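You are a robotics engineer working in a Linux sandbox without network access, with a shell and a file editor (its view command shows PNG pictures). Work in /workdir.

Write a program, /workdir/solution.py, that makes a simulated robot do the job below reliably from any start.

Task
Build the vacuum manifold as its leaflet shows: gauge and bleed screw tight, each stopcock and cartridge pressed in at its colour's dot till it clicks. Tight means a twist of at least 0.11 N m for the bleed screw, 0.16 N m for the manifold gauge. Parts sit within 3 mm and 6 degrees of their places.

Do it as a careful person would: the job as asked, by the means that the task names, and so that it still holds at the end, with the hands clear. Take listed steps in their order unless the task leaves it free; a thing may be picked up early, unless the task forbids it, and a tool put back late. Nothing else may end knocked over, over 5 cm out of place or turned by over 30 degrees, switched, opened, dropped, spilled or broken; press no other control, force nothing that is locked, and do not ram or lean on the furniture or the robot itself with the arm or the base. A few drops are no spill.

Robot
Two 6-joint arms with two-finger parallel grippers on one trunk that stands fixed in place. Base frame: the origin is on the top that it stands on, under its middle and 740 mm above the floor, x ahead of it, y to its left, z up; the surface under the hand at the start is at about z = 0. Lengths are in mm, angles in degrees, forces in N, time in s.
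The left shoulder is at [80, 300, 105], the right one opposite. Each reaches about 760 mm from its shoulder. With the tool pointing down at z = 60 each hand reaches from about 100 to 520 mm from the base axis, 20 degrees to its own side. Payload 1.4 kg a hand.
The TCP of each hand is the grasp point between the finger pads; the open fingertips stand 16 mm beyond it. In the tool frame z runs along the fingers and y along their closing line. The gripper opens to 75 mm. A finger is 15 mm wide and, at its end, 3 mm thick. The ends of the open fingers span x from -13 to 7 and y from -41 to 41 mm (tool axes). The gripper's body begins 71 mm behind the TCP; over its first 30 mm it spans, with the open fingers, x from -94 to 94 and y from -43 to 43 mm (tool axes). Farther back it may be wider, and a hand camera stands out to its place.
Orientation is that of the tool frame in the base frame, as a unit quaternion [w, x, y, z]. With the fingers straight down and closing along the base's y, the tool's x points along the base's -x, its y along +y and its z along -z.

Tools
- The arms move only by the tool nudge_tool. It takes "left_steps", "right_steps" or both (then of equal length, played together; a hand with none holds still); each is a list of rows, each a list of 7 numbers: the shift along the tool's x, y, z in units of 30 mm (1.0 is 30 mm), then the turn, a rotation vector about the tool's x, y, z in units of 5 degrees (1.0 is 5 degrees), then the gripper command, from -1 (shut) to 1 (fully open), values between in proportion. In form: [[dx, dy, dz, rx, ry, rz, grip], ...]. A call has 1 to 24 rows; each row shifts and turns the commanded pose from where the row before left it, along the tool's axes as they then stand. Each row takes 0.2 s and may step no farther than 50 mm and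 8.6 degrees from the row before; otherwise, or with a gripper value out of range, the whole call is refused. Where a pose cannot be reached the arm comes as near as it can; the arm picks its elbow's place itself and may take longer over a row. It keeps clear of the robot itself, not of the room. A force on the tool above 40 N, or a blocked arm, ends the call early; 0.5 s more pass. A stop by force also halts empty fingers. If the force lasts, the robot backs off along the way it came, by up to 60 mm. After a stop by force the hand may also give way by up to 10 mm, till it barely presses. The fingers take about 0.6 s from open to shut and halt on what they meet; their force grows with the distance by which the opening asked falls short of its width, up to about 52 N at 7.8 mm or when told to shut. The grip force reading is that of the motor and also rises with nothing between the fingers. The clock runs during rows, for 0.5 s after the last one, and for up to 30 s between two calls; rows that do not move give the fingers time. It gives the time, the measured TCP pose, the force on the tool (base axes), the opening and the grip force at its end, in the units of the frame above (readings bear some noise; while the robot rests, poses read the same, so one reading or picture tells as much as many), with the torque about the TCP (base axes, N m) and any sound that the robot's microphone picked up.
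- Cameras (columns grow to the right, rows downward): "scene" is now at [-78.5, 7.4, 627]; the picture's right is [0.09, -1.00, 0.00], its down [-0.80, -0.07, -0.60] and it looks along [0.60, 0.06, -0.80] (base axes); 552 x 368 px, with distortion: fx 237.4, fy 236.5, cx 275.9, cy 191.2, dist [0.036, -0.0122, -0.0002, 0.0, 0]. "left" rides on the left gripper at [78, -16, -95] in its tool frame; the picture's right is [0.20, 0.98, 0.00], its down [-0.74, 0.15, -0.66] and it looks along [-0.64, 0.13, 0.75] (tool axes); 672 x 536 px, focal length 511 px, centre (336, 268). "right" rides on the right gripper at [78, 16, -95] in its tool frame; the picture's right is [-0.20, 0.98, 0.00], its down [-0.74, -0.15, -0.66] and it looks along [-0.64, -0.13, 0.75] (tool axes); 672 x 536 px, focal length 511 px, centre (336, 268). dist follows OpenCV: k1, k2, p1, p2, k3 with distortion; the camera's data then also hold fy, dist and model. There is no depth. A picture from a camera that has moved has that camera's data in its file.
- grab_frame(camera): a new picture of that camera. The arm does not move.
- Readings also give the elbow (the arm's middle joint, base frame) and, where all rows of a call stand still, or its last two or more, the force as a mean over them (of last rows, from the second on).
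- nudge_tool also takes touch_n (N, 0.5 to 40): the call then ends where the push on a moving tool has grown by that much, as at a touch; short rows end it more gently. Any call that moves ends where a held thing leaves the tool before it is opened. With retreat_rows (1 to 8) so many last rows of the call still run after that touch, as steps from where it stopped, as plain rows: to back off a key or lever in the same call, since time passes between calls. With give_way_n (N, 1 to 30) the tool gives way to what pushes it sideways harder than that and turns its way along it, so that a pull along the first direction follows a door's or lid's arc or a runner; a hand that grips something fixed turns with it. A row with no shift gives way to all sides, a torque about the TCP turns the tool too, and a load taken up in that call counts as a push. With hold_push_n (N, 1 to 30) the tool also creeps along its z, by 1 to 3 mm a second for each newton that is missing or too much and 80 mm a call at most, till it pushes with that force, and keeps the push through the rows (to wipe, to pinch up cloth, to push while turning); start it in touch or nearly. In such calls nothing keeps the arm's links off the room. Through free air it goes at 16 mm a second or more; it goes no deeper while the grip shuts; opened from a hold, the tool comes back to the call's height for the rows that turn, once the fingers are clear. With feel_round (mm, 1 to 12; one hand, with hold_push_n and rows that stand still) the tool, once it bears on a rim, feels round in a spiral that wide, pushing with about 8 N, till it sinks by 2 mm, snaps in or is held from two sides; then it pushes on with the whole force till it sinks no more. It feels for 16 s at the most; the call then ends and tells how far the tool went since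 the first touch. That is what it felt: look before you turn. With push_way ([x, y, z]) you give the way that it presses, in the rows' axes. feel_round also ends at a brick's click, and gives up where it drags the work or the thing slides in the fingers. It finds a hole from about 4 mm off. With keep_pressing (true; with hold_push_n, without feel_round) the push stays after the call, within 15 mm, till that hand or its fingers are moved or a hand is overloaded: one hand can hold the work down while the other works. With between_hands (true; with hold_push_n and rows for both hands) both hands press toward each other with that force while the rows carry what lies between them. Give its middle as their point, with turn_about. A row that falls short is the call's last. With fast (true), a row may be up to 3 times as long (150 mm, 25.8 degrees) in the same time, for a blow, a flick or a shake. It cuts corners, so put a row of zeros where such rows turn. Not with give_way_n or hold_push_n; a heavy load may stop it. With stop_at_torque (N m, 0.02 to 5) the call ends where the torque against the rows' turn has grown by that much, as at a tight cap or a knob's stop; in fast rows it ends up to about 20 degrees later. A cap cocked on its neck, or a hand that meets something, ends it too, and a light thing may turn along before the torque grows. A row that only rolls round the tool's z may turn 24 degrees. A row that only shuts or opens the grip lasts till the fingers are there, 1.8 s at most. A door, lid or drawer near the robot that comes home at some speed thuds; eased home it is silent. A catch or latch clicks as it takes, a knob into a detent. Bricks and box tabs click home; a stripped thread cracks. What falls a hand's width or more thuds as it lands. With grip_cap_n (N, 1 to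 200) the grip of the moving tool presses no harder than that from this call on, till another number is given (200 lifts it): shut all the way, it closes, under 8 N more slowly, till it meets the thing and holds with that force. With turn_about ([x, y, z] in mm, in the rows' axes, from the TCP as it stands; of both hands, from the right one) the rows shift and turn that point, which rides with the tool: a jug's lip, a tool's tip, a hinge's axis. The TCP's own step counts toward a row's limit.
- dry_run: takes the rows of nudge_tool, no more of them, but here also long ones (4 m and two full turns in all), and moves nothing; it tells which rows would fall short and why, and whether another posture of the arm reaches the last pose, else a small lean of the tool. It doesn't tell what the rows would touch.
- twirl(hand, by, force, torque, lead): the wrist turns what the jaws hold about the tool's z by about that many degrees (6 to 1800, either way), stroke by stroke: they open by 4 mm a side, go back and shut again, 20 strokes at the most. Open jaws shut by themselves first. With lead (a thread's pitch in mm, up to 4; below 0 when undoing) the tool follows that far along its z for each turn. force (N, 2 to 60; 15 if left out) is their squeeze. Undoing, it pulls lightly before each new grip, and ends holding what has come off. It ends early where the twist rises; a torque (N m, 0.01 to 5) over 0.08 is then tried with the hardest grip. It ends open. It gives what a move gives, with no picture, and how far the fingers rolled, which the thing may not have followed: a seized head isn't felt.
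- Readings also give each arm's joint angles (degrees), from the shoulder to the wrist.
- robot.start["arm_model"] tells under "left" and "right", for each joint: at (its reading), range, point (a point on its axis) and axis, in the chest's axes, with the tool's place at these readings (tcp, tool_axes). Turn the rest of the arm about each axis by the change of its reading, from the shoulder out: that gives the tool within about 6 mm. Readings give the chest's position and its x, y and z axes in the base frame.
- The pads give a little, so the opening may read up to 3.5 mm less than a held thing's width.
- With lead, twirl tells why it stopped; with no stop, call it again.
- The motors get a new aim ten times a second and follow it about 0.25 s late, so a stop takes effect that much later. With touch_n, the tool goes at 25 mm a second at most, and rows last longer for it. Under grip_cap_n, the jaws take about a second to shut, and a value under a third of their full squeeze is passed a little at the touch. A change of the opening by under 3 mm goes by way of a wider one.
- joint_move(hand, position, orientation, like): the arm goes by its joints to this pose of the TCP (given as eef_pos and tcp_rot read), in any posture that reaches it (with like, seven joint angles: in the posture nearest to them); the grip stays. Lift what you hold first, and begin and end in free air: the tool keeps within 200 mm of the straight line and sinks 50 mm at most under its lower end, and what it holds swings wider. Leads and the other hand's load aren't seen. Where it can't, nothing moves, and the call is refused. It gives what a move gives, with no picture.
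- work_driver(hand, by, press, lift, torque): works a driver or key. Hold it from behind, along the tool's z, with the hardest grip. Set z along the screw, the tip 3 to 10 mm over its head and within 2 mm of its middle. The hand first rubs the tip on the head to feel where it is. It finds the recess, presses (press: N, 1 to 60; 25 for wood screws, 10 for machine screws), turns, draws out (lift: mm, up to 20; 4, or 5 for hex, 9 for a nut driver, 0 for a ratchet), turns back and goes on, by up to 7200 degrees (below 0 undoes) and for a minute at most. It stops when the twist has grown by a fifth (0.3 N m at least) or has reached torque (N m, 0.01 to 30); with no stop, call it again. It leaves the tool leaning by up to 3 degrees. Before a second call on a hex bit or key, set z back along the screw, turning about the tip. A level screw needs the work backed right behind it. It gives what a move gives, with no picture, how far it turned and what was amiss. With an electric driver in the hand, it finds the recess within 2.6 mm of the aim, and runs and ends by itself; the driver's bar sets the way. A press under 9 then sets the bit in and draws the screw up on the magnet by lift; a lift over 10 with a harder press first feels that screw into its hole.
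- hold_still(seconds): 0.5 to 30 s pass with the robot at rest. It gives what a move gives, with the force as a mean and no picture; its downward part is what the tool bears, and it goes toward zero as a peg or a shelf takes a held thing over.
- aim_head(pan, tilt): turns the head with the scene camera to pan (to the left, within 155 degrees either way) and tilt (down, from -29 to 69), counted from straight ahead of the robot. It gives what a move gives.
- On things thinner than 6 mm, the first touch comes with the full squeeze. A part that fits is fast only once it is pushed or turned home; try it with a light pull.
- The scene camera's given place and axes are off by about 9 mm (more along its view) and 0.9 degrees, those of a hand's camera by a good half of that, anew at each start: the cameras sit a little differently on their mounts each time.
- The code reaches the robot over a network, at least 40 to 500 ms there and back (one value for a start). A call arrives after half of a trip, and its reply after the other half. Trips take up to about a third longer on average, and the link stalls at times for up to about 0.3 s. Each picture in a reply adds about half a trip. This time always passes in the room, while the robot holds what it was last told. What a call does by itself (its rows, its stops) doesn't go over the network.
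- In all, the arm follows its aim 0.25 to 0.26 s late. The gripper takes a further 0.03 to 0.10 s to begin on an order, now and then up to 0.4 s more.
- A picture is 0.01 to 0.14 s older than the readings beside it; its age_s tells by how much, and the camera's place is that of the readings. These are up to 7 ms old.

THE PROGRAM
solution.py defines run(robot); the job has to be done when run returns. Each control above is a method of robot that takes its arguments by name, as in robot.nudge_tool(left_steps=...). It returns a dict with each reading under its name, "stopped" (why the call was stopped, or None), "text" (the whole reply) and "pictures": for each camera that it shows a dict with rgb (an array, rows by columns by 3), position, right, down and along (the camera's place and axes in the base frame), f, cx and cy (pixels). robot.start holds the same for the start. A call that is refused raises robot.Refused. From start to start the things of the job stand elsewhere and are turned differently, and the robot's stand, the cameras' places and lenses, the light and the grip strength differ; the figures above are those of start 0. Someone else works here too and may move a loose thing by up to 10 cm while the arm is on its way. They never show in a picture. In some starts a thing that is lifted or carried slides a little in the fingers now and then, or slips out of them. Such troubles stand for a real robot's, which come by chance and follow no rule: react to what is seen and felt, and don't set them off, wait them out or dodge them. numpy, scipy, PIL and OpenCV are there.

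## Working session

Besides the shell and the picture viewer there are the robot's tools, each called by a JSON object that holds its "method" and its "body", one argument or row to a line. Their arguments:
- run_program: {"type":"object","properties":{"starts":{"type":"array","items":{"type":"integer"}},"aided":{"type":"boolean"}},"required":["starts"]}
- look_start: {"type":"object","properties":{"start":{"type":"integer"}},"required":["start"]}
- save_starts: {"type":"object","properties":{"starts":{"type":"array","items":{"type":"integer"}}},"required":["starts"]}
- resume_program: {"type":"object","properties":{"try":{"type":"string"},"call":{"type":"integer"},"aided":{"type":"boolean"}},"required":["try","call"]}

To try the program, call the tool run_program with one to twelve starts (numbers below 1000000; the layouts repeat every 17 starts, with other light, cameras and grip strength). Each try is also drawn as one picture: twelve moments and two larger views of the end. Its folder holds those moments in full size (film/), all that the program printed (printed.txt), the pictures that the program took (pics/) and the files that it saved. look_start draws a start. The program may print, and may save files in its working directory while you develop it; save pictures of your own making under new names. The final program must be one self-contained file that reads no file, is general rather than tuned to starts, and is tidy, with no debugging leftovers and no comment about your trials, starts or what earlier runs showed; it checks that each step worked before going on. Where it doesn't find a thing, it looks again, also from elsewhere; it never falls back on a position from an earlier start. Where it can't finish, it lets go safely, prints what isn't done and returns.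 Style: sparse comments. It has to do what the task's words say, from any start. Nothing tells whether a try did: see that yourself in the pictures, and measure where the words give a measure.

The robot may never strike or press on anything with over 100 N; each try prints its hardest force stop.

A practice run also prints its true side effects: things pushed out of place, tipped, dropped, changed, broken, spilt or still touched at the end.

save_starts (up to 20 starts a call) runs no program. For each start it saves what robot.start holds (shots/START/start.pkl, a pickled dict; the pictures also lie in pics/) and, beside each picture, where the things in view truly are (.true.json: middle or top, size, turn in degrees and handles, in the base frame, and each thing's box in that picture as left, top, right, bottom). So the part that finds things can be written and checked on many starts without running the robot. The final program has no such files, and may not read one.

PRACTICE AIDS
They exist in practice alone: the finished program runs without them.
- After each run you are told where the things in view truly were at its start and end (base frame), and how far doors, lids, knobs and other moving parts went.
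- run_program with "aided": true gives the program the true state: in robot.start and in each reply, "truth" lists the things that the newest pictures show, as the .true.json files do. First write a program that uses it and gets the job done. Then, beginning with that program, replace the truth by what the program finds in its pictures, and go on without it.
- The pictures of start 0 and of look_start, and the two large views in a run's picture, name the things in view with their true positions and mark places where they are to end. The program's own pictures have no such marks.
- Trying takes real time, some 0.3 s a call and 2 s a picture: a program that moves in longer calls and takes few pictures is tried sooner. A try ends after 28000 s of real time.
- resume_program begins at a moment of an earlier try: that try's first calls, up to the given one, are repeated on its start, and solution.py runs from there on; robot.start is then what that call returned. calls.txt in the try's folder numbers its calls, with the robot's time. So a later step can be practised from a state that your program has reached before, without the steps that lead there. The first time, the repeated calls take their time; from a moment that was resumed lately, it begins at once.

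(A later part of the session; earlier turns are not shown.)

View /workdir/v/a.png

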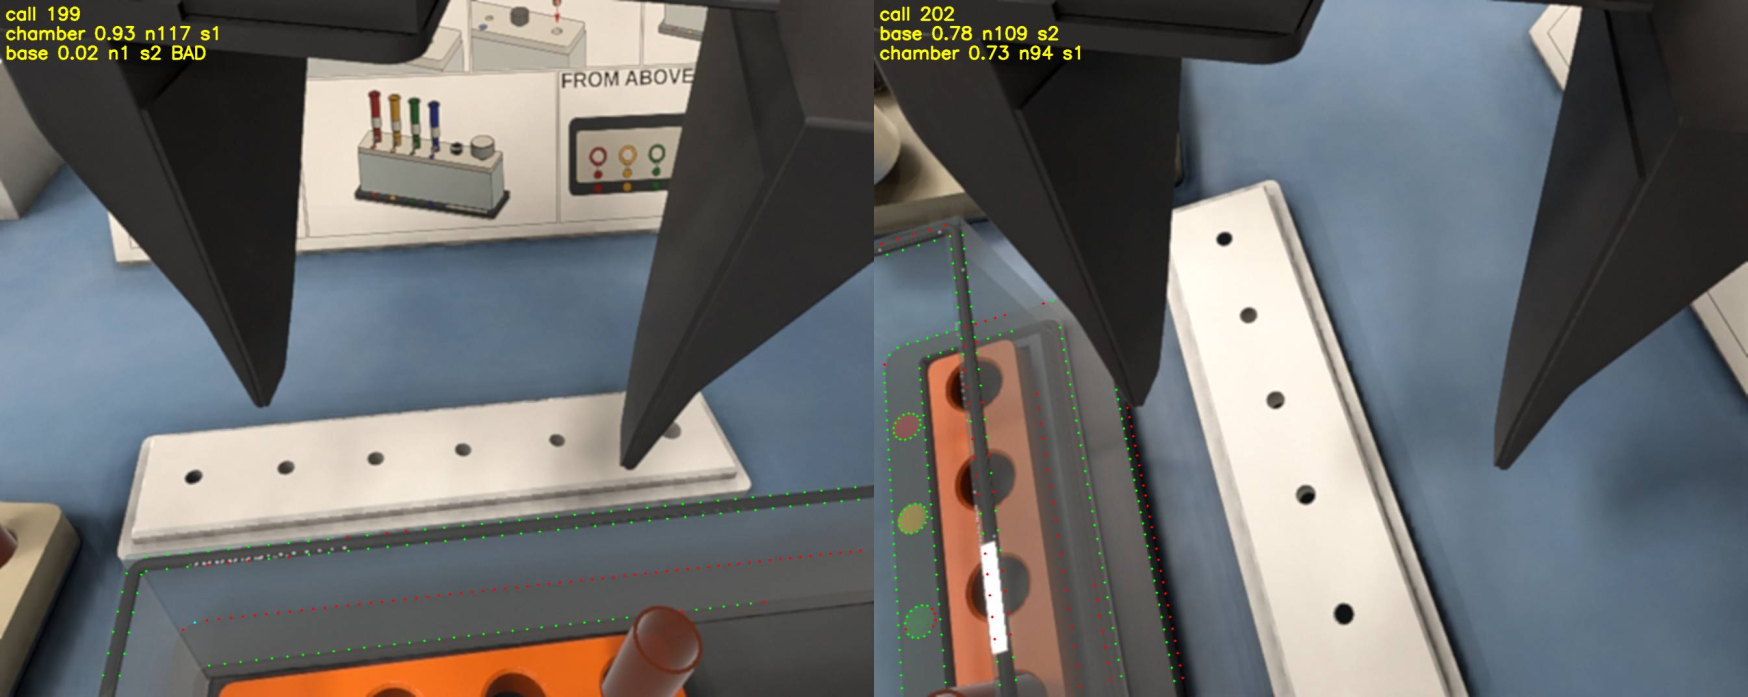

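```bash
cd /workdir; ls; wc -l src/*.py; ls runs | tail -15; cat dev/final.py; cat dev/head.txt
```

```text
dev
old
pics
runs
shots
solution.py
src
start0
v
   100 src/a_geo.py
    63 src/b_arm.py
   153 src/c_shapes.py
   157 src/d_parts.py
   298 src/e_vision.py
   204 src/f_world.py
   321 src/g_hand.py
    94 src/h_find.py
   760 src/j_job.py
  2150 total
023_start84
023_start85
023_start87
024_start100
024_start101
024_start102
024_start103
024_start104
024_start105
024_start106
024_start107
024_start108
024_start109
024_start110
024_start111
"""builds the clean solution"""
import glob,re,sys,ast
s=''.join(open(f).read() for f in sorted(glob.glob('/workdir/src/*.py')))
s=re.sub(r'    def tell\(self.*\n.*\n\n','',s)
s=re.sub(r'^ *(note|self\.tell)\(.*\n','',s,flags=re.M)
s=open('/workdir/dev/head.txt').read()+s
assert 'note(' not in s and 'tell(' not in s
compile(s,'s','exec')
open(sys.argv[1] if len(sys.argv)>1 else '/workdir/solution.py','w').write(s)
print(len(s.splitlines()),'lines, longest',max(map(len,s.splitlines())))
"""Builds the vacuum manifold in the order of its leaflet.

Edge models of the parts are fitted to the pictures. One Kalman filter holds the poses of the parts
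together with the errors of the cameras and the arms, so that every picture corrects them all.
"""
```

```bash
cd /workdir; cat src/j_job.py
```

```text
# ---------------------------------------------------------------- the job

Hold = namedtuple('Hold', 'width height spare squeeze weight lift round pitches')
HOLDS = {'insert': Hold(32, 17.5, 18, 8, .5, 25, False, (0, 8, 16)),
         'vial': Hold(16.7, 41, 14, 4.5, 0, 28, True, (0, 8, 16, 24)),
         'chamber': Hold(58, 65, 17, 58, 3, 18, False, (20, 25, 30, 35, 40)),
         'lid': Hold(58, 18, 17, 58, 2.5, 25, False, (0, 8, 16, 24, 32)),
         'screw': Hold(22, 21.5, 16, 22, 0, 22, True, (0, 10, 20, 30, 36)),
         'gauge': Hold(42, 33, 16, 42, .5, 22, True, (0, 10, 20, 30, 36)),
         'stopcock': Hold(13, 39, 14, 13, 0, 32, True, (0, 10, 20, 28, 35, 42)),
         'cartridge': Hold(15.2, 50, 16, 15.2, 0, 34, True, (10, 20, 28, 35, 42))}
# Length and width of the long parts where they fit, and whether they go into (1) or over (-1) their seats.
FITS = {'insert': (136, 32, 1), 'chamber': (242, 50, -1), 'lid': (241, 49, 1)}
# The way of their leading corner (x, y, z from the rim's corner) and how much they pitch and roll meanwhile.
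HOOK = ((-3, -3, 4, 1, 1), (-3, -3, -4, 1, 1), (3.5, -3, -4.5, 1, 1), (2.5, -3, -4, 0, 1), (0, 3.5, -4.5, 0, 1),
        (0, 3, -5.5, 0, 0), (0, 0, -7, 0, 0))
STEEP = [(side * pitch, sink) for pitch in range(0, 170, 7) for side in (1, -1) for sink in (0, 3, 6)]
THREADED = ('screw', 'gauge')
STROKE = 78
PARKS = ((310, 295, 215, 24), (400, 320, 250, 45), (290, 330, 330, 55))
MAJOR = ('insert', 'base', 'lid', 'right tray', 'left tray', 'chamber')

# A part goes depth mm into its parent; a threaded one then ends at the height tight.
Step = namedtuple('Step', 'part parent seat depth snaps tight', defaults=(False, None))
LEAFLET = [Step('insert', 'base', flat(POCKET, 0, 11), 7),
           *(Step(f'vial {i + 1}', 'insert', flat(-x, 0, 0), 18) for i, x in enumerate(WELLS)),
           Step('chamber', 'base', flat(0, 0, 11), 7),
           Step('lid', 'chamber', flat(0, 0, 67), 7),
           Step('screw', 'lid', flat(SCREW_PORT, 0, 13.3), 3.7, tight=7.5),
           Step('gauge', 'lid', flat(GAUGE_PORT, 0, 12.3), 4.7, tight=8),
           *(Step(f'{colour} stopcock', 'lid', flat(x, 0, -4), 21, True) for colour, x in PORTS.items()),
           *(Step(f'{colour} cartridge', f'{colour} stopcock', flat(0, 0, 38.2), 8.4, True) for colour in PORTS)]


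def sort_of(body):
    return body.kind.split()[-1]


def any_turn(body):
    return HOLDS[sort_of(body)].round and sort_of(body) != 'stopcock'


def ends_of(body):
    """The points of a part that have to meet their places."""
    return np.zeros((1, 3)) if HOLDS[sort_of(body)].round else np.outer([1, -1], X) * body.shape.skin[:, 0].max()


def grasps(sort, pitch, sink):
    """Poses of the tool in the frame of the part, each with what speaks against it.

    Steep grasps, for a part that has fallen over, have a sink: how far the pads stay short of its axis.
    """
    hold = HOLDS[sort]
    if sink is not None:
        height = 46.5 if sort == 'stopcock' else hold.height - (abs(pitch) > 125) * {'screw': 11, 'gauge': 6}.get(sort, 0)
        ways = [(heading, height, sink * np.sign(pitch), 2 * sink + 8 * (pitch < 0)) for heading in range(0, 360, 15)]
    elif sort == 'stopcock':
        ways = [(side + off, hold.height + 1.3 * abs(off) ** .5 * (abs(off) > 8), 0, 5 * (abs(off) > 8) + abs(off) / 5)
                for side in (90, 270) for off in (0, 8, -8, 20, -20, 35, -35, 50, -50)]
    elif hold.round:
        ways = [(heading, hold.height, 0, 0) for heading in range(0, 360, 15)]
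    else:
        ways = [(heading, hold.height, along, along / 4) for heading in (0, 180) for along in (0, 25, 45)]
    for heading, height, short, cost in ways:
        R = hand_axes(heading, pitch)
        yield Pose(rot(Z * heading) @ [-short, 0, height] - R @ PAD, R), cost + abs(pitch) / 3


def backed(tool, distance):
    """The tool raised within the plane of its pads."""
    return tool.moved(unit(Z - tool.R[:, 1] * tool.R[2, 1]) * distance)


class Job:
    def __init__(self, robot):
        self.robot, self.world = robot, World()
        self.left, self.right = (Arm(robot, self.world, side) for side in ('left', 'right'))
        self.head = Head(robot, self.world)
        self.table = Body(self.world, 'table')
        self.named, self.homes, self.balked = {}, {}, Counter()

    def other(self, arm):
        return self.right if arm is self.left else self.left

    def nearest(self, point):
        return sorted(self.world.arms, key=lambda arm: -arm.sign * point[1])

    # ------------------------------------------------------------ looking

    def stock(self, kind):
        body = self.named[kind] = self.world.add(kind, None, flat(0, 0, 0, -90), np.zeros(6))
        for i, (part, at) in enumerate(STOCK.get(kind, ())):
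            play = .6 if part == 'vial' else .3
            thing = self.world.add(part, body, Pose(at), [play, play, .1, .5, .5, 2 if 'stopcock' in part else .01])
            thing.name = f'vial {i + 1}' if part == 'vial' else part
            self.named[thing.name] = thing
        return body

    def survey(self):
        """Finds the large things with the scene camera, then learns the errors of both arms on them."""
        pic = self.head.picture()
        for kind in MAJOR:
            body = self.stock(kind)
            y = {'left tray': 230, 'right tray': -230}.get(kind, 0)
            for i, pan in enumerate((0, 12, -12, None)):
                if self.world.seek(pic, body, (335, y), (245, 210), body.shape.need - .04 * i):
                    break
                if pan is None:
                    raise Trouble(f'the {kind} is nowhere to be seen')
                self.robot.aim_head(pan=pan + y / 12, tilt=48)
                pic = self.head.picture()
        self.world.put_wall(wall_in(pic) + 15)
        for arm in self.world.arms:
            self.world.see(arm.picture(), [arm])
        for arm in (self.right, self.left):
            tray = arm.side + ' tray'
            for kind, turn in ((tray, 0), ('lid', 20), ('base', -25), ('insert', 30), (tray, -50)):
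                self.look(arm, self.named[kind], turn * arm.sign)
            self.park(arm)
        pic.pose = pic.camera.pose
        self.world.put_wall(wall_in(pic) + 3)
        # The clear chamber shows poorly from afar.
        chamber = self.named['chamber']
        if not any(self.look(arm, chamber, 25 * -arm.sign) for arm in self.nearest(chamber.pose.p)):
            chamber.lose()

    def missing(self, pic, shown):
        """The things on the table that are not in their places, though this share of them is in view."""
        for body in self.world.things:
            if body.parent is None and body.kind in MAJOR:
                fit = self.world.fit(pic.thin_lines() if body.kind == 'chamber' else pic, body.family())
                whole = Edges(pic, [(b.shape, b.pose) for b in body.family()], []).n
                if fit.edges.n > shown * whole and fit.share < body.shape.need:
                    yield body, fit.share

    def check_table(self, suspicious=False):
        """Finds again whatever has been moved on the table; true if something was."""
        if not suspicious and not any(self.missing(self.head.picture(), .7)):
            return False
        for arm in self.world.arms:
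            self.park(arm)
        pic, moved = self.head.picture(), False
        for body, share in list(self.missing(pic, .3)):
            was = body.pose
            if self.world.seek(pic, body, was.p, (130, 130), max(share + .15, body.shape.need)):
                print(f'the {body.name} has been moved by {norm(body.pose.p - was.p):.0f} mm')
                moved = True
        return moved

    def glance(self, arm, *focus):
        """Takes a picture and corrects all that it shows; gives the things that were seen."""
        arm.latest = pic = arm.picture()
        world, groups, seen = self.world, [], []
        for body in world.things:
            covered = body.kind == 'insert' and self.named['chamber'].parent is self.named['base']
            if body.kind in MAJOR and not isinstance(body.parent, Arm) and not covered:
                group = [body]
                for member in group:
                    group += [b for b in world.things if b.parent is member and b.kind not in MAJOR and b not in focus]
                count = Edges(pic, [(b.shape, b.pose) for b in group], world.scene(group)).n
                if count > (12 if body in focus else 50):
                    groups.append((count, group))
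        groups = [group for _, group in sorted(groups, key=lambda g: -g[0])]
        groups += [[body] for body in focus if all(body is not group[0] for group in groups)]
        for slides in ((0,), (3, 10)):
            for group in groups:
                roots = {body.root for body in focus} - {body.root for body in seen}
                if (slides == (0,) or group[0].root in roots) and world.see(pic, group, slides):
                    seen.append(group[0])
        return seen

    def hidden(self, arm, part):
        """Whether other things hide a stray part from the hand's camera."""
        shown, whole = (Edges(arm.latest, [(part.shape, part.pose)], others).n for others in (self.world.scene([part]), []))
        return part.parent is None and shown < .45 * whole

    @staticmethod
    def viewpoint(arm, point, turn, pitch, distance):
        """The tool's pose for a view of the point just past the fingertips; turn counts from the arm's plane."""
        R = hand_axes(arm.bearing(point) + turn, pitch)
        return Pose(point - R @ (arm.camera.local.p + unit([-.5, .1 * arm.sign, .86]) * distance), R)

    def view(self, arm, point, tools, without=()):
        """Goes to the first of the poses that has room and a free view of the point; false if none has."""
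        eyes = np.array([tool @ arm.camera.local.p for tool in tools])
        for tool in itertools.compress(tools, self.world.in_sight(point, eyes, [arm, *without])):
            q = arm.solve(tool)
            if q is not None and arm.gaps([q])[0] > 33:
                with contextlib.suppress(Blocked):
                    arm.travel(q, 30)
                    return True
        return False

    def look(self, arm, body, turn=0.):
        """Looks at a thing from nearby; true if it was seen."""
        point = body.pose @ (Z * body.shape.skin[:, 2].max())
        tools = [self.viewpoint(arm, point, turn + swing, pitch, distance) for pitch, distance, swing
                 in itertools.product((5, 15, 25, -8, 38), (215, 240, 265), (0, -25, 25))]
        self.park(self.other(arm))
        return self.view(arm, point, tools, body.family()) and body in self.glance(arm, body)

    def watch(self, arm, part):
        """Brings the free hand to where it sees the other hand's part from another side."""
        point = min(part.pose @ (ends_of(part) * .6 + Z * 10), key=lambda end: norm(end - arm.pose.p))
        sight = unit(point - self.other(arm).camera.pose.p)
        tools = {}
        for turn, pitch, distance in itertools.product((0, -20, 20, -40, 40), (0, 15, 30, 45, 60), (230, 280, 330, 390)):
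            tool = self.viewpoint(arm, point, turn, pitch, distance)
            tools[tool] = distance / 3 + abs(turn) / 2 + 60 * abs(unit(point - tool @ arm.camera.local.p) @ sight)
        return self.view(arm, point, sorted(tools, key=tools.get), [part])

    def park(self, arm, *work):
        """Takes the hand aside, clear of the other one at the poses of its work."""
        other = self.other(arm)
        places = [arm.reach(Pose([x, y * arm.sign, z], hand_axes(0, pitch)), None) for x, y, z, pitch in PARKS]
        path = np.array([other.q] + [q for q in map(other.solve, work) if q is not None])
        q = max(places, key=lambda q: min(other.arm_gaps(path, q).min(), 30))
        if np.abs(q - arm.q).max() > 5:
            arm.travel(q)

    # ------------------------------------------------------------ taking and placing

    def stance(self, arm, part, tool, lift, slack=5, steep=False):
        """What speaks against working with the tool at this pose and above it."""
        hold = HOLDS[sort_of(part)]
        skin = gripper_shape(arm.side, round(min(hold.width + hold.spare, OPEN))).skin
        if tool.R[2, 2] > -.1 or abs(tool.R[2, 1]) > .55 or (tool @ skin)[:, 2].min() < 0:
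            return np.inf
        tips = self.world.clearance(tool @ skin[skin[:, 2] > 0], [*self.world.arms, part]).min() if steep else 9
        margin = .4 * slack if steep else 1.7
        q = arm.solve(tool, margin=margin) if tips > 0 else None
        high = None if q is None else arm.solve(backed(tool, lift), q, margin)
        if high is None:
            return np.inf
        tight = 2.5 * max(0, slack - min(arm.slack(q), arm.slack(high))) + 6 * max(0, 2.5 - tips)
        own = arm.own_gaps([q, high], skin).min()
        skin = np.vstack([backed(tool, h) @ skin[skin[:, 2] < (20 if h else 0)] for h in (0, 12, 30)])
        gap = min(own / 2, self.world.clearance(skin, [*self.world.arms, part]).min())
        return (np.inf if gap < 1 else 60 / min(gap, 14)) + tight + abs(q[5]) / 20 + abs(q[4] - 90) / 10

    def plan(self, part, seats, depth, attempt, fallen=False):
        """The arm and its grasp for which the part and the first seat that will do are within reach and clear."""
        sort, best = sort_of(part), (np.inf,)
        hold, steep = HOLDS[sort], fallen and sort not in FITS
        styles = STEEP if steep else [(pitch, None) for pitch in (range(-14, 64, 7) if fallen else hold.pitches)]
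        free = steep or any_turn(part)

        @lru_cache(None)
        def choices(arm, pitch, sink):
            tools, costs = zip(*grasps(sort, pitch, sink))
            costs = costs + self.world.rng.uniform(0, 6 * min(attempt, 3), len(costs))
            if steep:
                eyes = np.array([backed(part.pose @ tool, 18) @ arm.camera.local.p for tool in tools])
                costs += 25 * ~self.world.in_sight(part.pose @ (Z * hold.height), eyes, [*self.world.arms, part])
            return tools, costs + [self.stance(arm, part, part.pose @ tool, hold.lift + 12, 5, steep) for tool in tools]
        for seat in seats:
            for arm, (pitch, sink) in itertools.product(self.nearest(part.pose.p), styles):
                across = 30 * (part.pose.p[1] * arm.sign < -120) + 40 * self.balked[part, arm]
                if across + abs(pitch) / 3 + 8 > best[0]:
                    continue
                tools, picks = choices(arm, pitch, sink)
                puts = np.array([self.stance(arm, part, seat @ tool, depth + 21, 9, steep)
                                 if across + (picks.min() if free else cost) < best[0] else np.inf
                                 for tool, cost in zip(tools, picks)])
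                i, j = (picks.argmin(), puts.argmin()) if free else ((picks + puts).argmin(),) * 2
                if across + picks[i] + puts[j] < best[0]:
                    best = across + picks[i] + puts[j], arm, tools[i], steep
< truncated lines 270-459 >
...               arm.line(self.above(arm, parent, seat, 0), 4)
            self.push(arm, parent, seat, force)
            if world.clicked if step.snaps else self.height(part, parent, seat) < home:
                return True
        arm.line(self.above(arm, parent, seat, step.depth + 12), 4)
        return False

    def release(self, arm, parent, seat, play=.4):
        part = arm.held
        hold = HOLDS[sort_of(part)]
        arm.command([(arm.aim + arm.q) / 2, arm.q])
        arm.held, arm.weight, arm.way = None, 0., np.zeros(6)
        part.put(parent, seat, [.45, .45, play, .4, .4, 5 if sort_of(part) == 'stopcock' else .3])
        arm.grip(hold.width + hold.spare)
        arm.rise(30)

    def sits(self, arm, part, seat):
        seen = part in self.glance(arm, part)
        if not seen:
            part.loosen([1, 1, 3, 2, 2, 1])
            seen = self.look(arm, part) or self.look(arm, part, 40 * arm.sign)
        note('left at', part.local.minus(seat), seen)
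        off = part.local.minus(seat)
        return seen and abs(self.height(part, part.parent, seat)) < 2.6 and norm(off[:2]) < 2.5 and norm(off[3:]) < 6

    def install(self, step, attempt):
        """Brings a part into its seat; true if that is all that it needs."""
        part, parent = self.named[step.part], self.named[step.parent]
        if part.parent in self.world.arms:
            part.slide(1.5)
        else:
            self.fetch(part, parent.pose @ step.seat, step.depth, attempt)
        arm = part.parent
        # Stood loosely in its port, a stopcock that had fallen over can be taken anew with its handle the right way.
        loosely = arm.steep and sort_of(part) == 'stopcock'
        if loosely:
            step = step._replace(seat=raised(step.seat, 13), depth=8, snaps=False)
        seat = self.facing(arm, parent, step.seat, step.depth)
        if not seat and arm.steep:
            self.put_down(arm)
            raise Trouble(f'the {part.name} has to be taken another way')
        seat = seat or step.seat
        helpers = self.carry(arm, parent, seat, step.depth, attempt > 0 or part.kind in MAJOR)
        self.world.clicked = False
        try:
            if not any(self.enter(arm, parent, seat, step, helpers, i) for i in range(7)):
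                raise Trouble(f'the {part.name} does not go in')
        except Trouble:
            if not (arm.held and self.world.clicked):  # what has clicked in must not be lifted again
                raise
        self.release(arm, parent, seat, 2 if step.snaps else .4)
        seated = not loosely and self.sits(arm, part, seat)
        if loosely or not (seated or self.world.clicked):
            part.lose()
            raise Trouble(f'the {part.name} does not sit in its place yet')
        return seated and self.world.clicked if step.snaps else not step.tight

    def secure(self, step, attempt):
        """Presses once more on a part that has come loose after its click, or stands too high."""
        part, parent = self.named[step.part], self.named[step.parent]
        seat = step.seat @ flat(0, 0, 0, part.local.yaw * any_turn(part))
        plan = self.plan(part, [parent.pose @ seat], 0, attempt)
        if not plan:
            raise Trouble(f'no grasp for the {part.name}')
        arm = plan[0]
        self.take(part, *plan)
        try:
            if not self.world.clicked:
                arm.line(self.above(arm, parent, seat, 0), 2)
            self.push(arm, parent, seat, min(13 + 3 * attempt, 26))
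        finally:
            if arm.held:
                self.release(arm, parent, seat)
        if not self.world.clicked:
            raise Trouble(f'the {part.name} has not clicked in')

    # ------------------------------------------------------------ turning

    def wrench(self, arm, step, pitch, roll):
        """The tool round the knob, leaning by pitch and turned clockwise by roll from the arm's plane."""
        part = self.named[step.part]
        middle = part.parent.pose @ [*part.local.p[:2], step.tight + HOLDS[step.part].height + .5]
        R = hand_axes(arm.bearing(middle) - roll, pitch)
        return Pose(middle - R @ PAD, R)

    def tighten(self, step):
        part, hold = self.named[step.part], HOLDS[step.part]
        costs = {(arm, pitch): pitch / 3 + norm(part.pose.p - arm.chain.points[0]) / 20
                 + max(self.stance(arm, part, self.wrench(arm, step, pitch, roll), 3) for roll in (-STROKE, -40, 0, 40, STROKE))
                 for arm in self.world.arms for pitch in (0, 8, 16, 24, 32)}
        arm, pitch = min(costs, key=costs.get)
        if costs[arm, pitch] == np.inf:
            raise Trouble(f'no way to turn the {part.name}')

        def sweep(start, end, pace=7.4, **options):
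            rolls = np.linspace(start, end, int(abs(end - start) / pace) + 2)[1:]
            return arm.follow(arm.angles([self.wrench(arm, step, pitch, roll) for roll in rolls]), **options)

        def take(opening):
            arm.grip(opening)
            if arm.width < hold.width - 3.5:
                raise Trouble(f'the fingers missed the {part.name}')

        def let_go():
            arm.opening = hold.width + 14
            arm.command([arm.q] * 3)
            return wrap(arm.bearing(part.pose.p) - arm.pose.yaw + 180)

        def holds():
            """Whether the knob bears a hard twist without giving way."""
            for _ in range(45):
                yielded, borne = arm.twist(-Z * .58), arm.reply[arm.side + '_wrist_torque'][2]
                note('hold', yielded, arm.reply[arm.side + '_wrist_torque'])
                if yielded < .45 and borne > .32:
                    return True
                if yielded > 2 and borne < .12 or arm.slack(arm.q) < 1:
                    break
            return False

        hover = raised(self.wrench(arm, step, pitch + 12, 0), 32)
        self.park(self.other(arm), hover)
        arm.opening = hold.width + 16
        arm.travel(hover)
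        if part not in self.glance(arm, part):
            raise Trouble(f'the {part.name} is not where it was')
        arm.line(self.wrench(arm, step, pitch, 0), 6)
        self.glance(arm, part)
        note('wrench', arm.side, pitch, costs[arm, pitch])
        seat = Pose([*step.seat.p[:2], step.tight])
        part.put(part.parent, Pose([*part.local.p[:2], step.tight]), [.4, .4, 2, .3, .3, .01])
        roll, tight = 0, False
        for _ in range(24):
            sweep(roll, -STROKE)
            take(hold.width - 4)
            free = sweep(-STROKE, STROKE, stop_at_torque=.12)
            note('stroke', arm.width, arm.reply[arm.side + '_ft_force'], arm.reply[arm.side + '_wrist_torque'], arm.pose.minus(self.wrench(arm, step, pitch, STROKE)))
            if not free:
                sweep(let_go(), -45)
                take(0)
                free = sweep(-45, -3, 2, stop_at_torque=.25)
                note('twist', free, arm.q[5], arm.aim[5], arm.reply[arm.side + '_wrist_torque'])
                tight = holds()
            roll = let_go()
            if tight:
                break
        arm.line(hover)
        if not (tight and self.sits(arm, part, seat)):
            raise Trouble(f'the {part.name} is not tight')

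    # ------------------------------------------------------------ finding a part again

    def peek(self, point, way, distance, before=None):
        """A picture of the point from as near a direction as an arm gets, and apart from a picture before; or None."""
        views = []
        for i, arm in enumerate(self.nearest(point)):
            for turn, pitch, more in itertools.product(range(-100, 101, 20), (-20, -8, 5, 15, 25, 38), (0, 40)):
                tool = self.viewpoint(arm, point, turn, pitch, distance + more)
                sight = unit(tool @ arm.camera.local.p - point)
                alike = 10 * max(sight @ unit(before.pose.p - point) - .88, 0) if before else 0
                views.append((sight @ unit(way) - alike - .15 * i - more / 1000, arm, tool))
        for _, arm, tool in sorted(views, key=lambda view: -view[0]):
            if arm.solve(tool) is not None:
                with contextlib.suppress(Blocked):
                    self.park(self.other(arm), tool)
                    if self.view(arm, point, [tool]):
                        self.glance(arm)
                        arm.latest.pose, arm.latest.others = arm.camera.pose, self.world.scene()
                        return arm.latest

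    @contextlib.contextmanager
    def sparing(self, shape, pose):
        """Keeps the arms off a thing that is not yet known."""
        self.world.room.append((shape, pose))
        try:
            yield
        finally:
            self.world.room.pop()

    def suspects(self, finder, near):
        """Lists of poses, each for one thing that looks like the part; the table is searched outward from near."""
        if finder.sort in FITS:
            pic = self.head.picture()
            pic.others = self.world.scene()
            yield finder.resting(pic, near)
        points = sorted(itertools.product((170, 330, 490), range(-360, 361, 180)), key=lambda xy: norm(xy - near.p[:2]))
        heights = relief(self.world.scene(self.world.arms))
        for way, xy in itertools.product((Z, Z - X + Y, Z - X - Y), [near.p[:2], *points]):
            pic = self.peek(np.r_[xy, heights(np.array(xy)) + 8], way, 290)
            if pic and finder.sort in FITS:
                yield finder.resting(pic, Pose(np.r_[xy, 0], near.R))
            elif pic:
                found = [finder.tumbled(pic, spot) for spot in finder.strays(pic)]
                yield from sorted(filter(None, found), key=lambda fits: -fits[0][0])

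    def examine(self, finder, fits, holes):
        """Looks at a suspect from two sides; gives its pose if it is the part."""
        guess = fits[0][1]
        point = guess @ finder.middle
        back = unit((self.nearest(point)[0].chain.points[0] - point) * [1, 1, 0])
        ways, distance = [Z + rot(Z * side) @ back for side in (50, -50)], 210
        if finder.sort in FITS:
            ways, distance = [rise * Z + guess.R[:, 1] * np.sign(guess.R[:, 1] @ back) for rise in (.9, 4)], 250
        with self.sparing(finder.shape, guess):
            pics = [self.peek(point, ways[0], distance)]
            pics.append(pics[0] and self.peek(point, ways[1], distance, pics[0]))
        if not all(pics):
            return None
        poses = [pose for _, pose in fits[:6]] + [pose for pose in holes if norm(pose @ finder.middle - point) < 45]
        if finder.sort not in FITS:
            poses += [pose for _, pose in finder.tumbled(pics[0], point - Z * 10)[:5]] + [Pose(point - finder.middle - Z * 10)]
        share, pose = finder.ranked(pics, poses)[0]
        if finder.sort == 'stopcock':
            share, pose = finder.ranked(pics, [pose @ flat(0, 0, 0, spin) for spin in range(0, 360, 30)])[0]
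        apart = self.world.clearance(pose @ (Z * HOLDS[finder.sort].height)[None], self.world.arms, False)[0] > 2
        note('examined', '%.2f %.2f' % (fits[0][0], share), pose @ finder.middle, pose.tilt, apart)
        return pose if share > finder.shape.need + .12 and (apart or finder.sort in FITS) else None

    def find(self, step):
        """Looks for a part that has got away; true if it was found."""
        part, seat = self.named[step.part], self.named[step.parent].pose @ step.seat
        finder, holes = Finder(self.world, part), [seat, raised(seat, .7 * step.depth), self.homes.get(part, part.pose)]
        for arm in self.world.arms:
            arm.grip(OPEN)
        poses = (self.examine(finder, fits, holes) for fits in self.suspects(finder, part.pose)
                 if fits and fits[0][0] > part.shape.need)
        pose = next(filter(None, poses), None)
        if pose:
            part.put(None, self.mouth_up(finder, pose) if part.kind == 'vial' else pose, [1.2, 1.2, 1.2, 1.5, 1.5, 1.5])
            off = pose.p - seat.p
            if (step.tight or step.snaps and self.world.clicked) and norm(off[:2]) < 3 and off[2] < 3 and pose.tilt < 8:
                part.pass_to(self.named[step.parent])
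            self.world.things.append(part)
        else:
            print(f'the {part.name} is nowhere to be seen')
        return bool(pose)

    def mouth_up(self, finder, pose):
        """The pose of a vial, turned end for end if its bottom was taken for its top."""
        ends = [pose, pose @ Pose(Z * 55, rot(X * 180))]
        middle = pose @ (Z * 27.5)
        ends.sort(key=lambda end: -end.R[:, 2] @ (2.5 * Z + unit(self.nearest(middle)[0].chain.points[0] - middle)))
        with self.sparing(finder.shape, pose):
            pic = self.peek(ends[0] @ (Z * 55), ends[0].R[:, 2] + .4 * Z, 200)
        if pic is None:
            raise Trouble('the mouth of the vial cannot be seen')
        return ends[not finder.is_mouth(pic, finder.fit([pic], ends[0])[1])]

    # ------------------------------------------------------------ the whole

    def recover(self):
        """Brings the hands into the open after something went wrong."""
        for arm in self.world.arms:
            with contextlib.suppress(Trouble):
                if not arm.held and arm.width > arm.opening + 1:
                    arm.command([arm.q])
                    arm.grip(arm.width + 14)
                if arm.gaps([arm.q])[0] < 40:
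                    arm.rise(35)
        for arm in self.world.arms * 2:
            if not arm.held:
                with contextlib.suppress(Trouble):
                    self.park(arm)

    def let_go(self):
        """Lays down whatever a hand still holds."""
        for arm in self.world.arms:
            if arm.held:
                self.put_down(arm)

    def do(self, step):
        part, parent = self.named[step.part], self.named[step.parent]
        self.world.clicked = False
        for attempt in range(8):
            try:
                if attempt in (4, 6):
                    self.let_go()
                self.check_table()
                if not all(self.named[other.part] in self.world.things or self.find(other) for other in LEAFLET):
                    break
                if part.parent is not parent and self.install(step, attempt):
                    return
                return self.tighten(step) if step.tight else self.secure(step, attempt) if step.snaps else None
            except (Trouble, self.robot.Refused) as trouble:
                print(f'{trouble}; trying again')
                self.recover()
        raise Trouble(f'the {step.part} could not be fitted')


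def run(robot):
    job, left = Job(robot), list(LEAFLET)
    try:
        job.survey()
        while left:
            job.do(left[0])
            del left[0]
    except (Trouble, robot.Refused) as trouble:
        print(f'{trouble}. Not done: ' + ', '.join(step.part for step in left))
        with contextlib.suppress(Trouble, robot.Refused):
            job.let_go()
    else:
        print('The manifold is built.')
    job.recover()
```

```bash
cd /workdir; sed -n 266,465p src/j_job.py
```

```text
                                 for tool, cost in zip(tools, picks)])
                i, j = (picks.argmin(), puts.argmin()) if free else ((picks + puts).argmin(),) * 2
                if across + picks[i] + puts[j] < best[0]:
                    best = across + picks[i] + puts[j], arm, tools[i], steep
            if best[1:]:
                note('plan', best[1].side, 'cost %.0f' % best[0], best[2].p, best[2].R[:, 2], steep)
                return best[1:]

    def take(self, part, arm, grasp, steep):
        hold, height = HOLDS[sort_of(part)], (grasp @ PAD)[2]
        self.park(self.other(arm), part.pose @ grasp, backed(part.pose @ grasp, hold.lift + 10))
        arm.opening = min(hold.width + hold.spare, OPEN)
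        self.balked[part, arm] += 1
        arm.travel(backed(part.pose @ grasp, hold.lift + 10))
        self.balked[part, arm] -= 1
        if part not in self.glance(arm, part) and not self.hidden(arm, part):
            if self.check_table(True):
                raise Trouble(f'the way to the {part.name} has changed')
            if not self.look(arm, part):
                part.lose()
                raise Trouble(f'the {part.name} is not where it was')
            arm.travel(backed(part.pose @ grasp, hold.lift + 10))
        arm.line(backed(part.pose @ grasp, 18))
        if not {part, part.parent} & {*self.glance(arm, part)} and not self.hidden(arm, part):
            if part.parent is None and part in self.homes:
                part.lose()
            raise Trouble(f'the {part.name} cannot be made out')
        arm.settle(backed(part.pose @ grasp, 18), 3, 1)
        arm.line(part.pose @ grasp, 6)
        arm.settle(part.pose @ grasp, 1.3)
        note('before grip', (arm.pose.inv() @ part.pose).inv().minus(grasp))
        arm.grip(hold.width - hold.squeeze)
        if not max(arm.opening + 1, hold.width - 4) < arm.width < hold.width + 5:
            arm.grip(hold.width + hold.spare)
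            part.lose()
            raise Trouble(f'the fingers missed the {part.name}')
        self.homes[part] = part.pose
        part.pass_to(arm)
        part.loosen(np.multiply([.4, 1.5, .3, 2, 1, .01 if hold.round else 2], 1 + 2 * steep), height)
        part.pinch(height, hold.round)
        part.spin(15 * (steep and sort_of(part) == 'stopcock'))
        arm.held, arm.weight, arm.steep = part, hold.weight, steep

    def pick(self, part, arm, grasp, steep):
        self.take(part, arm, grasp, steep)
        arm.line(backed(arm.pose, HOLDS[sort_of(part)].lift), 8)
        self.check_hold(arm)
        if steep:
            arm.rise(50)
        note('in hand', part.local.inv().minus(grasp), arm.width)

    def fetch(self, part, seat, depth, attempt):
        """Takes a part so that it can go into its seat; one that lies badly is first laid down another way."""
        plan = part.pose.tilt < 8 and self.plan(part, [seat], depth, attempt) or self.plan(part, [seat], depth, attempt, True)
        if plan:
            return self.pick(part, *plan)
        plan = self.plan(part, self.bare_places(part), 9, attempt, True)
        if not plan:
            raise Trouble(f'no grasp for the {part.name}')
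        self.pick(part, *plan)
        self.put_down(plan[0])
        raise Trouble(f'the {part.name} had to be laid down another way')

    def bare_places(self, part):
        """Poses for a part on the bare table: lying with its top away from an arm, or else as it is."""
        tilts = (55, 90, 104) if part.kind in THREADED else () if part.kind in FITS else (90,)
        spots = np.array(list(itertools.product(range(150, 481, 30), range(-330, 331, 30), [0])))
        for tilt, arm in itertools.product((*tilts, None), self.nearest(part.pose.p)):
            attitude = rot(Y * tilt) if tilt else rot(-Z * arm.bearing(part.pose.p)) @ part.pose.R
            away = np.linalg.norm(spots - arm.chain.points[0] * [1, 1, 0], axis=1)
            poses = (flat(*spot[:2], -(part.shape.skin @ attitude[2]).min(), arm.bearing(spot)) @ Pose(R=attitude)
                     for spot in spots[np.argsort(np.abs(away - 270))])
            yield from itertools.islice((pose for pose in poses if self.world.clearance(
                (pose @ part.shape.skin) * [1, 1, 0] + Z * 36, [*self.world.arms, part]).min() > 35), 0, 9, 4)

    def put_down(self, arm):
        part = arm.held
        place = next(filter(None, (self.facing(arm, self.table, at, 9) for at in self.bare_places(part))), None)
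        if not place:
            raise Trouble(f'no place for the {part.name}')
        self.park(self.other(arm), self.above(arm, self.table, place, 0))
        arm.travel(self.above(arm, self.table, place, 30))
        self.glance(arm)
        arm.line(self.above(arm, self.table, place, 1), 5)
        self.release(arm, self.table, place)
        part.lose()

    def check_hold(self, arm, *focus):
        """Measures the held part anew, as it may have slid between the pads; gives the things seen."""
        arm.held.slide(.25)
        arm.held.spin(5 * (sort_of(arm.held) == 'stopcock'))
        seen = self.glance(arm, arm.held, *focus)
        if arm.held not in seen:
            raise Trouble(f'the {arm.held.name} cannot be made out in the hand')
        return seen

    def facing(self, arm, parent, seat, depth):
        """The seat, turned to suit the arm where the held part's turn is free; None if it is out of reach."""
        turns = range(0, 360, 5) if arm.steep else range(0, 360, 10) if any_turn(arm.held) else [0]
        costs = {turned: self.stance(arm, arm.held, self.above(arm, parent, turned, 0), depth + 21, 5 + 2 * arm.steep, arm.steep)
                 for turned in (seat @ flat(0, 0, 0, turn) for turn in turns)}
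        return min(costs, key=costs.get) if min(costs.values()) < np.inf else None

    def carry(self, arm, parent, seat, depth, second_look):
        """Brings the held part over its seat; gives the other arm too if its camera looks on."""
        part, other = arm.held, self.other(arm)
        self.park(other, *(self.above(arm, parent, seat, height) for height in (0, depth + 20)))
        arm.travel(self.above(arm, parent, seat, depth + 20))
        seen = self.check_hold(arm, parent)
        watched = second_look and self.watch(other, part)
        if watched:
            seen += self.glance(other, part, parent)
        if not any(body.root is parent.root for body in seen):
            raise Trouble(f'the {parent.name} is not where it was')
        return [other] if watched else []

    @staticmethod
    def above(arm, parent, seat, height):
        """The tool's pose with the held part this far above its seat."""
        return raised(parent.pose @ seat, height) @ arm.held.local.inv()

    @staticmethod
    def height(part, parent, seat):
        return ((parent.pose.inv() @ part.pose) @ ends_of(part))[:, 2].max() - seat.p[2]

    def push(self, arm, parent, seat, force):
        goal = self.above(arm, parent, seat, max(self.height(arm.held, parent, seat) - .5, 0))
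        arm.press(goal, [-Z * force * share for share in (.4, .7, .9, 1, 1)], arm.held.pose.p)
        self.tell('pressed %g' % force, arm, parent, seat)

    def tell(self, what, arm, parent, seat):
        note(what, (parent.pose.inv() @ arm.held.pose).minus(seat), arm.reply[arm.side + '_ft_force'], self.world.clicked)

    def hook_in(self, arm, parent, seat, depth, helpers, attempt):
        """Sets a long part in by one corner, draws it against an end and a side of its seat, and levels it."""
        part, ways = arm.held, []
        length, width, inward = FITS[part.kind]
        for signs in itertools.product((1, -1), (1, -1), (0,)):
            corner, locals_ = np.multiply(signs, [length, width, 0]) / 2, []
            for x, y, z, pitch, roll in HOOK:
                R = rot([-100 * roll / corner[1], 100 * pitch / corner[0], 0])
                locals_.append(Pose(corner - R @ corner + np.multiply(signs, [x, y, 0]) * inward + Z * (depth + z), R))
            if all(arm.solve(self.above(arm, parent, seat @ local, 0), arm.q) is not None for local in locals_):
                ways.append(locals_)
        if not ways:
            raise Trouble(f'no room to set the {part.name} in')
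        first, *rest = ways[attempt % len(ways)]
        arm.line(self.above(arm, parent, seat @ first, 0), 6)
        self.inspect(arm, parent, helpers)
        arm.settle(self.above(arm, parent, seat @ first, 0), 1.8, 2)
        self.tell('hover', arm, parent, seat @ first)
        arm.trace([self.above(arm, parent, seat @ local, 0) for local in rest], 2.5)

    def peg_in(self, arm, parent, seat, depth, helpers, attempt):
        """Lowers a round part into its hole. It rocks upright on the way, as joints in motion follow best."""
        part, angle = arm.held, 2.4 * attempt
        target = flat(*np.array([np.cos(angle), np.sin(angle)]) * .75 * np.sqrt(max(attempt - 1, 0))) @ seat
        axis = parent.pose.R.T @ unit((part.pose.p - arm.chain.points[0]) * [1, 1, 0])
        # A thread that has caught must not be lifted for another run-up: it would take the lid along.
        hover, within = (5.5, 1.3) if part.kind in THREADED else (3, .7)

        def over(height):
            return self.above(arm, parent, target.moved(np.r_[0, 0, 0, axis * .2 * height]), depth + height)
        for run_up in range(4):
            arm.line(over(hover + 9), 6)
            arm.line(over(hover), 2.5)
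            if run_up == 0:
                self.inspect(arm, parent, helpers)
            self.tell('hover', arm, parent, target)
            *off, height = (parent.pose.inv() @ part.pose).p - target.p - Z * depth
            if norm(off) < within + .15 * run_up or height < .7 * hover - 3.3:
                break
        arm.line(over(min(height, -4)), 1.5)

    def inspect(self, arm, parent, helpers):
        self.check_hold(arm, parent)
        for helper in helpers:
            self.glance(helper, arm.held, parent)

    def enter(self, arm, parent, seat, step, helpers, attempt):
        """One try at getting the held part home in its seat; true if it went."""
        part, world = arm.held, self.world
        (self.hook_in if part.kind in FITS else self.peg_in)(arm, parent, seat, step.depth, helpers, attempt)
        self.tell('down', arm, parent, seat)
        inside = step.depth - (.5 if step.tight else 2.4)
        home = inside if step.tight else max(2.2, .3 * step.depth)
        if self.height(part, parent, seat) > inside:
            self.push(arm, parent, seat, 3.5)
        for force in (13, 19, 26) if step.snaps else (4, 8):
            height = self.height(part, parent, seat)
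            if height > (step.depth - .7 if step.snaps and force < 20 else inside) and not world.clicked:
                break
            if 3 < height < inside and not world.clicked:
                arm.line(self.above(arm, parent, seat, 0), 4)
            self.push(arm, parent, seat, force)
            if world.clicked if step.snaps else self.height(part, parent, seat) < home:
                return True
        arm.line(self.above(arm, parent, seat, step.depth + 12), 4)
        return False
```

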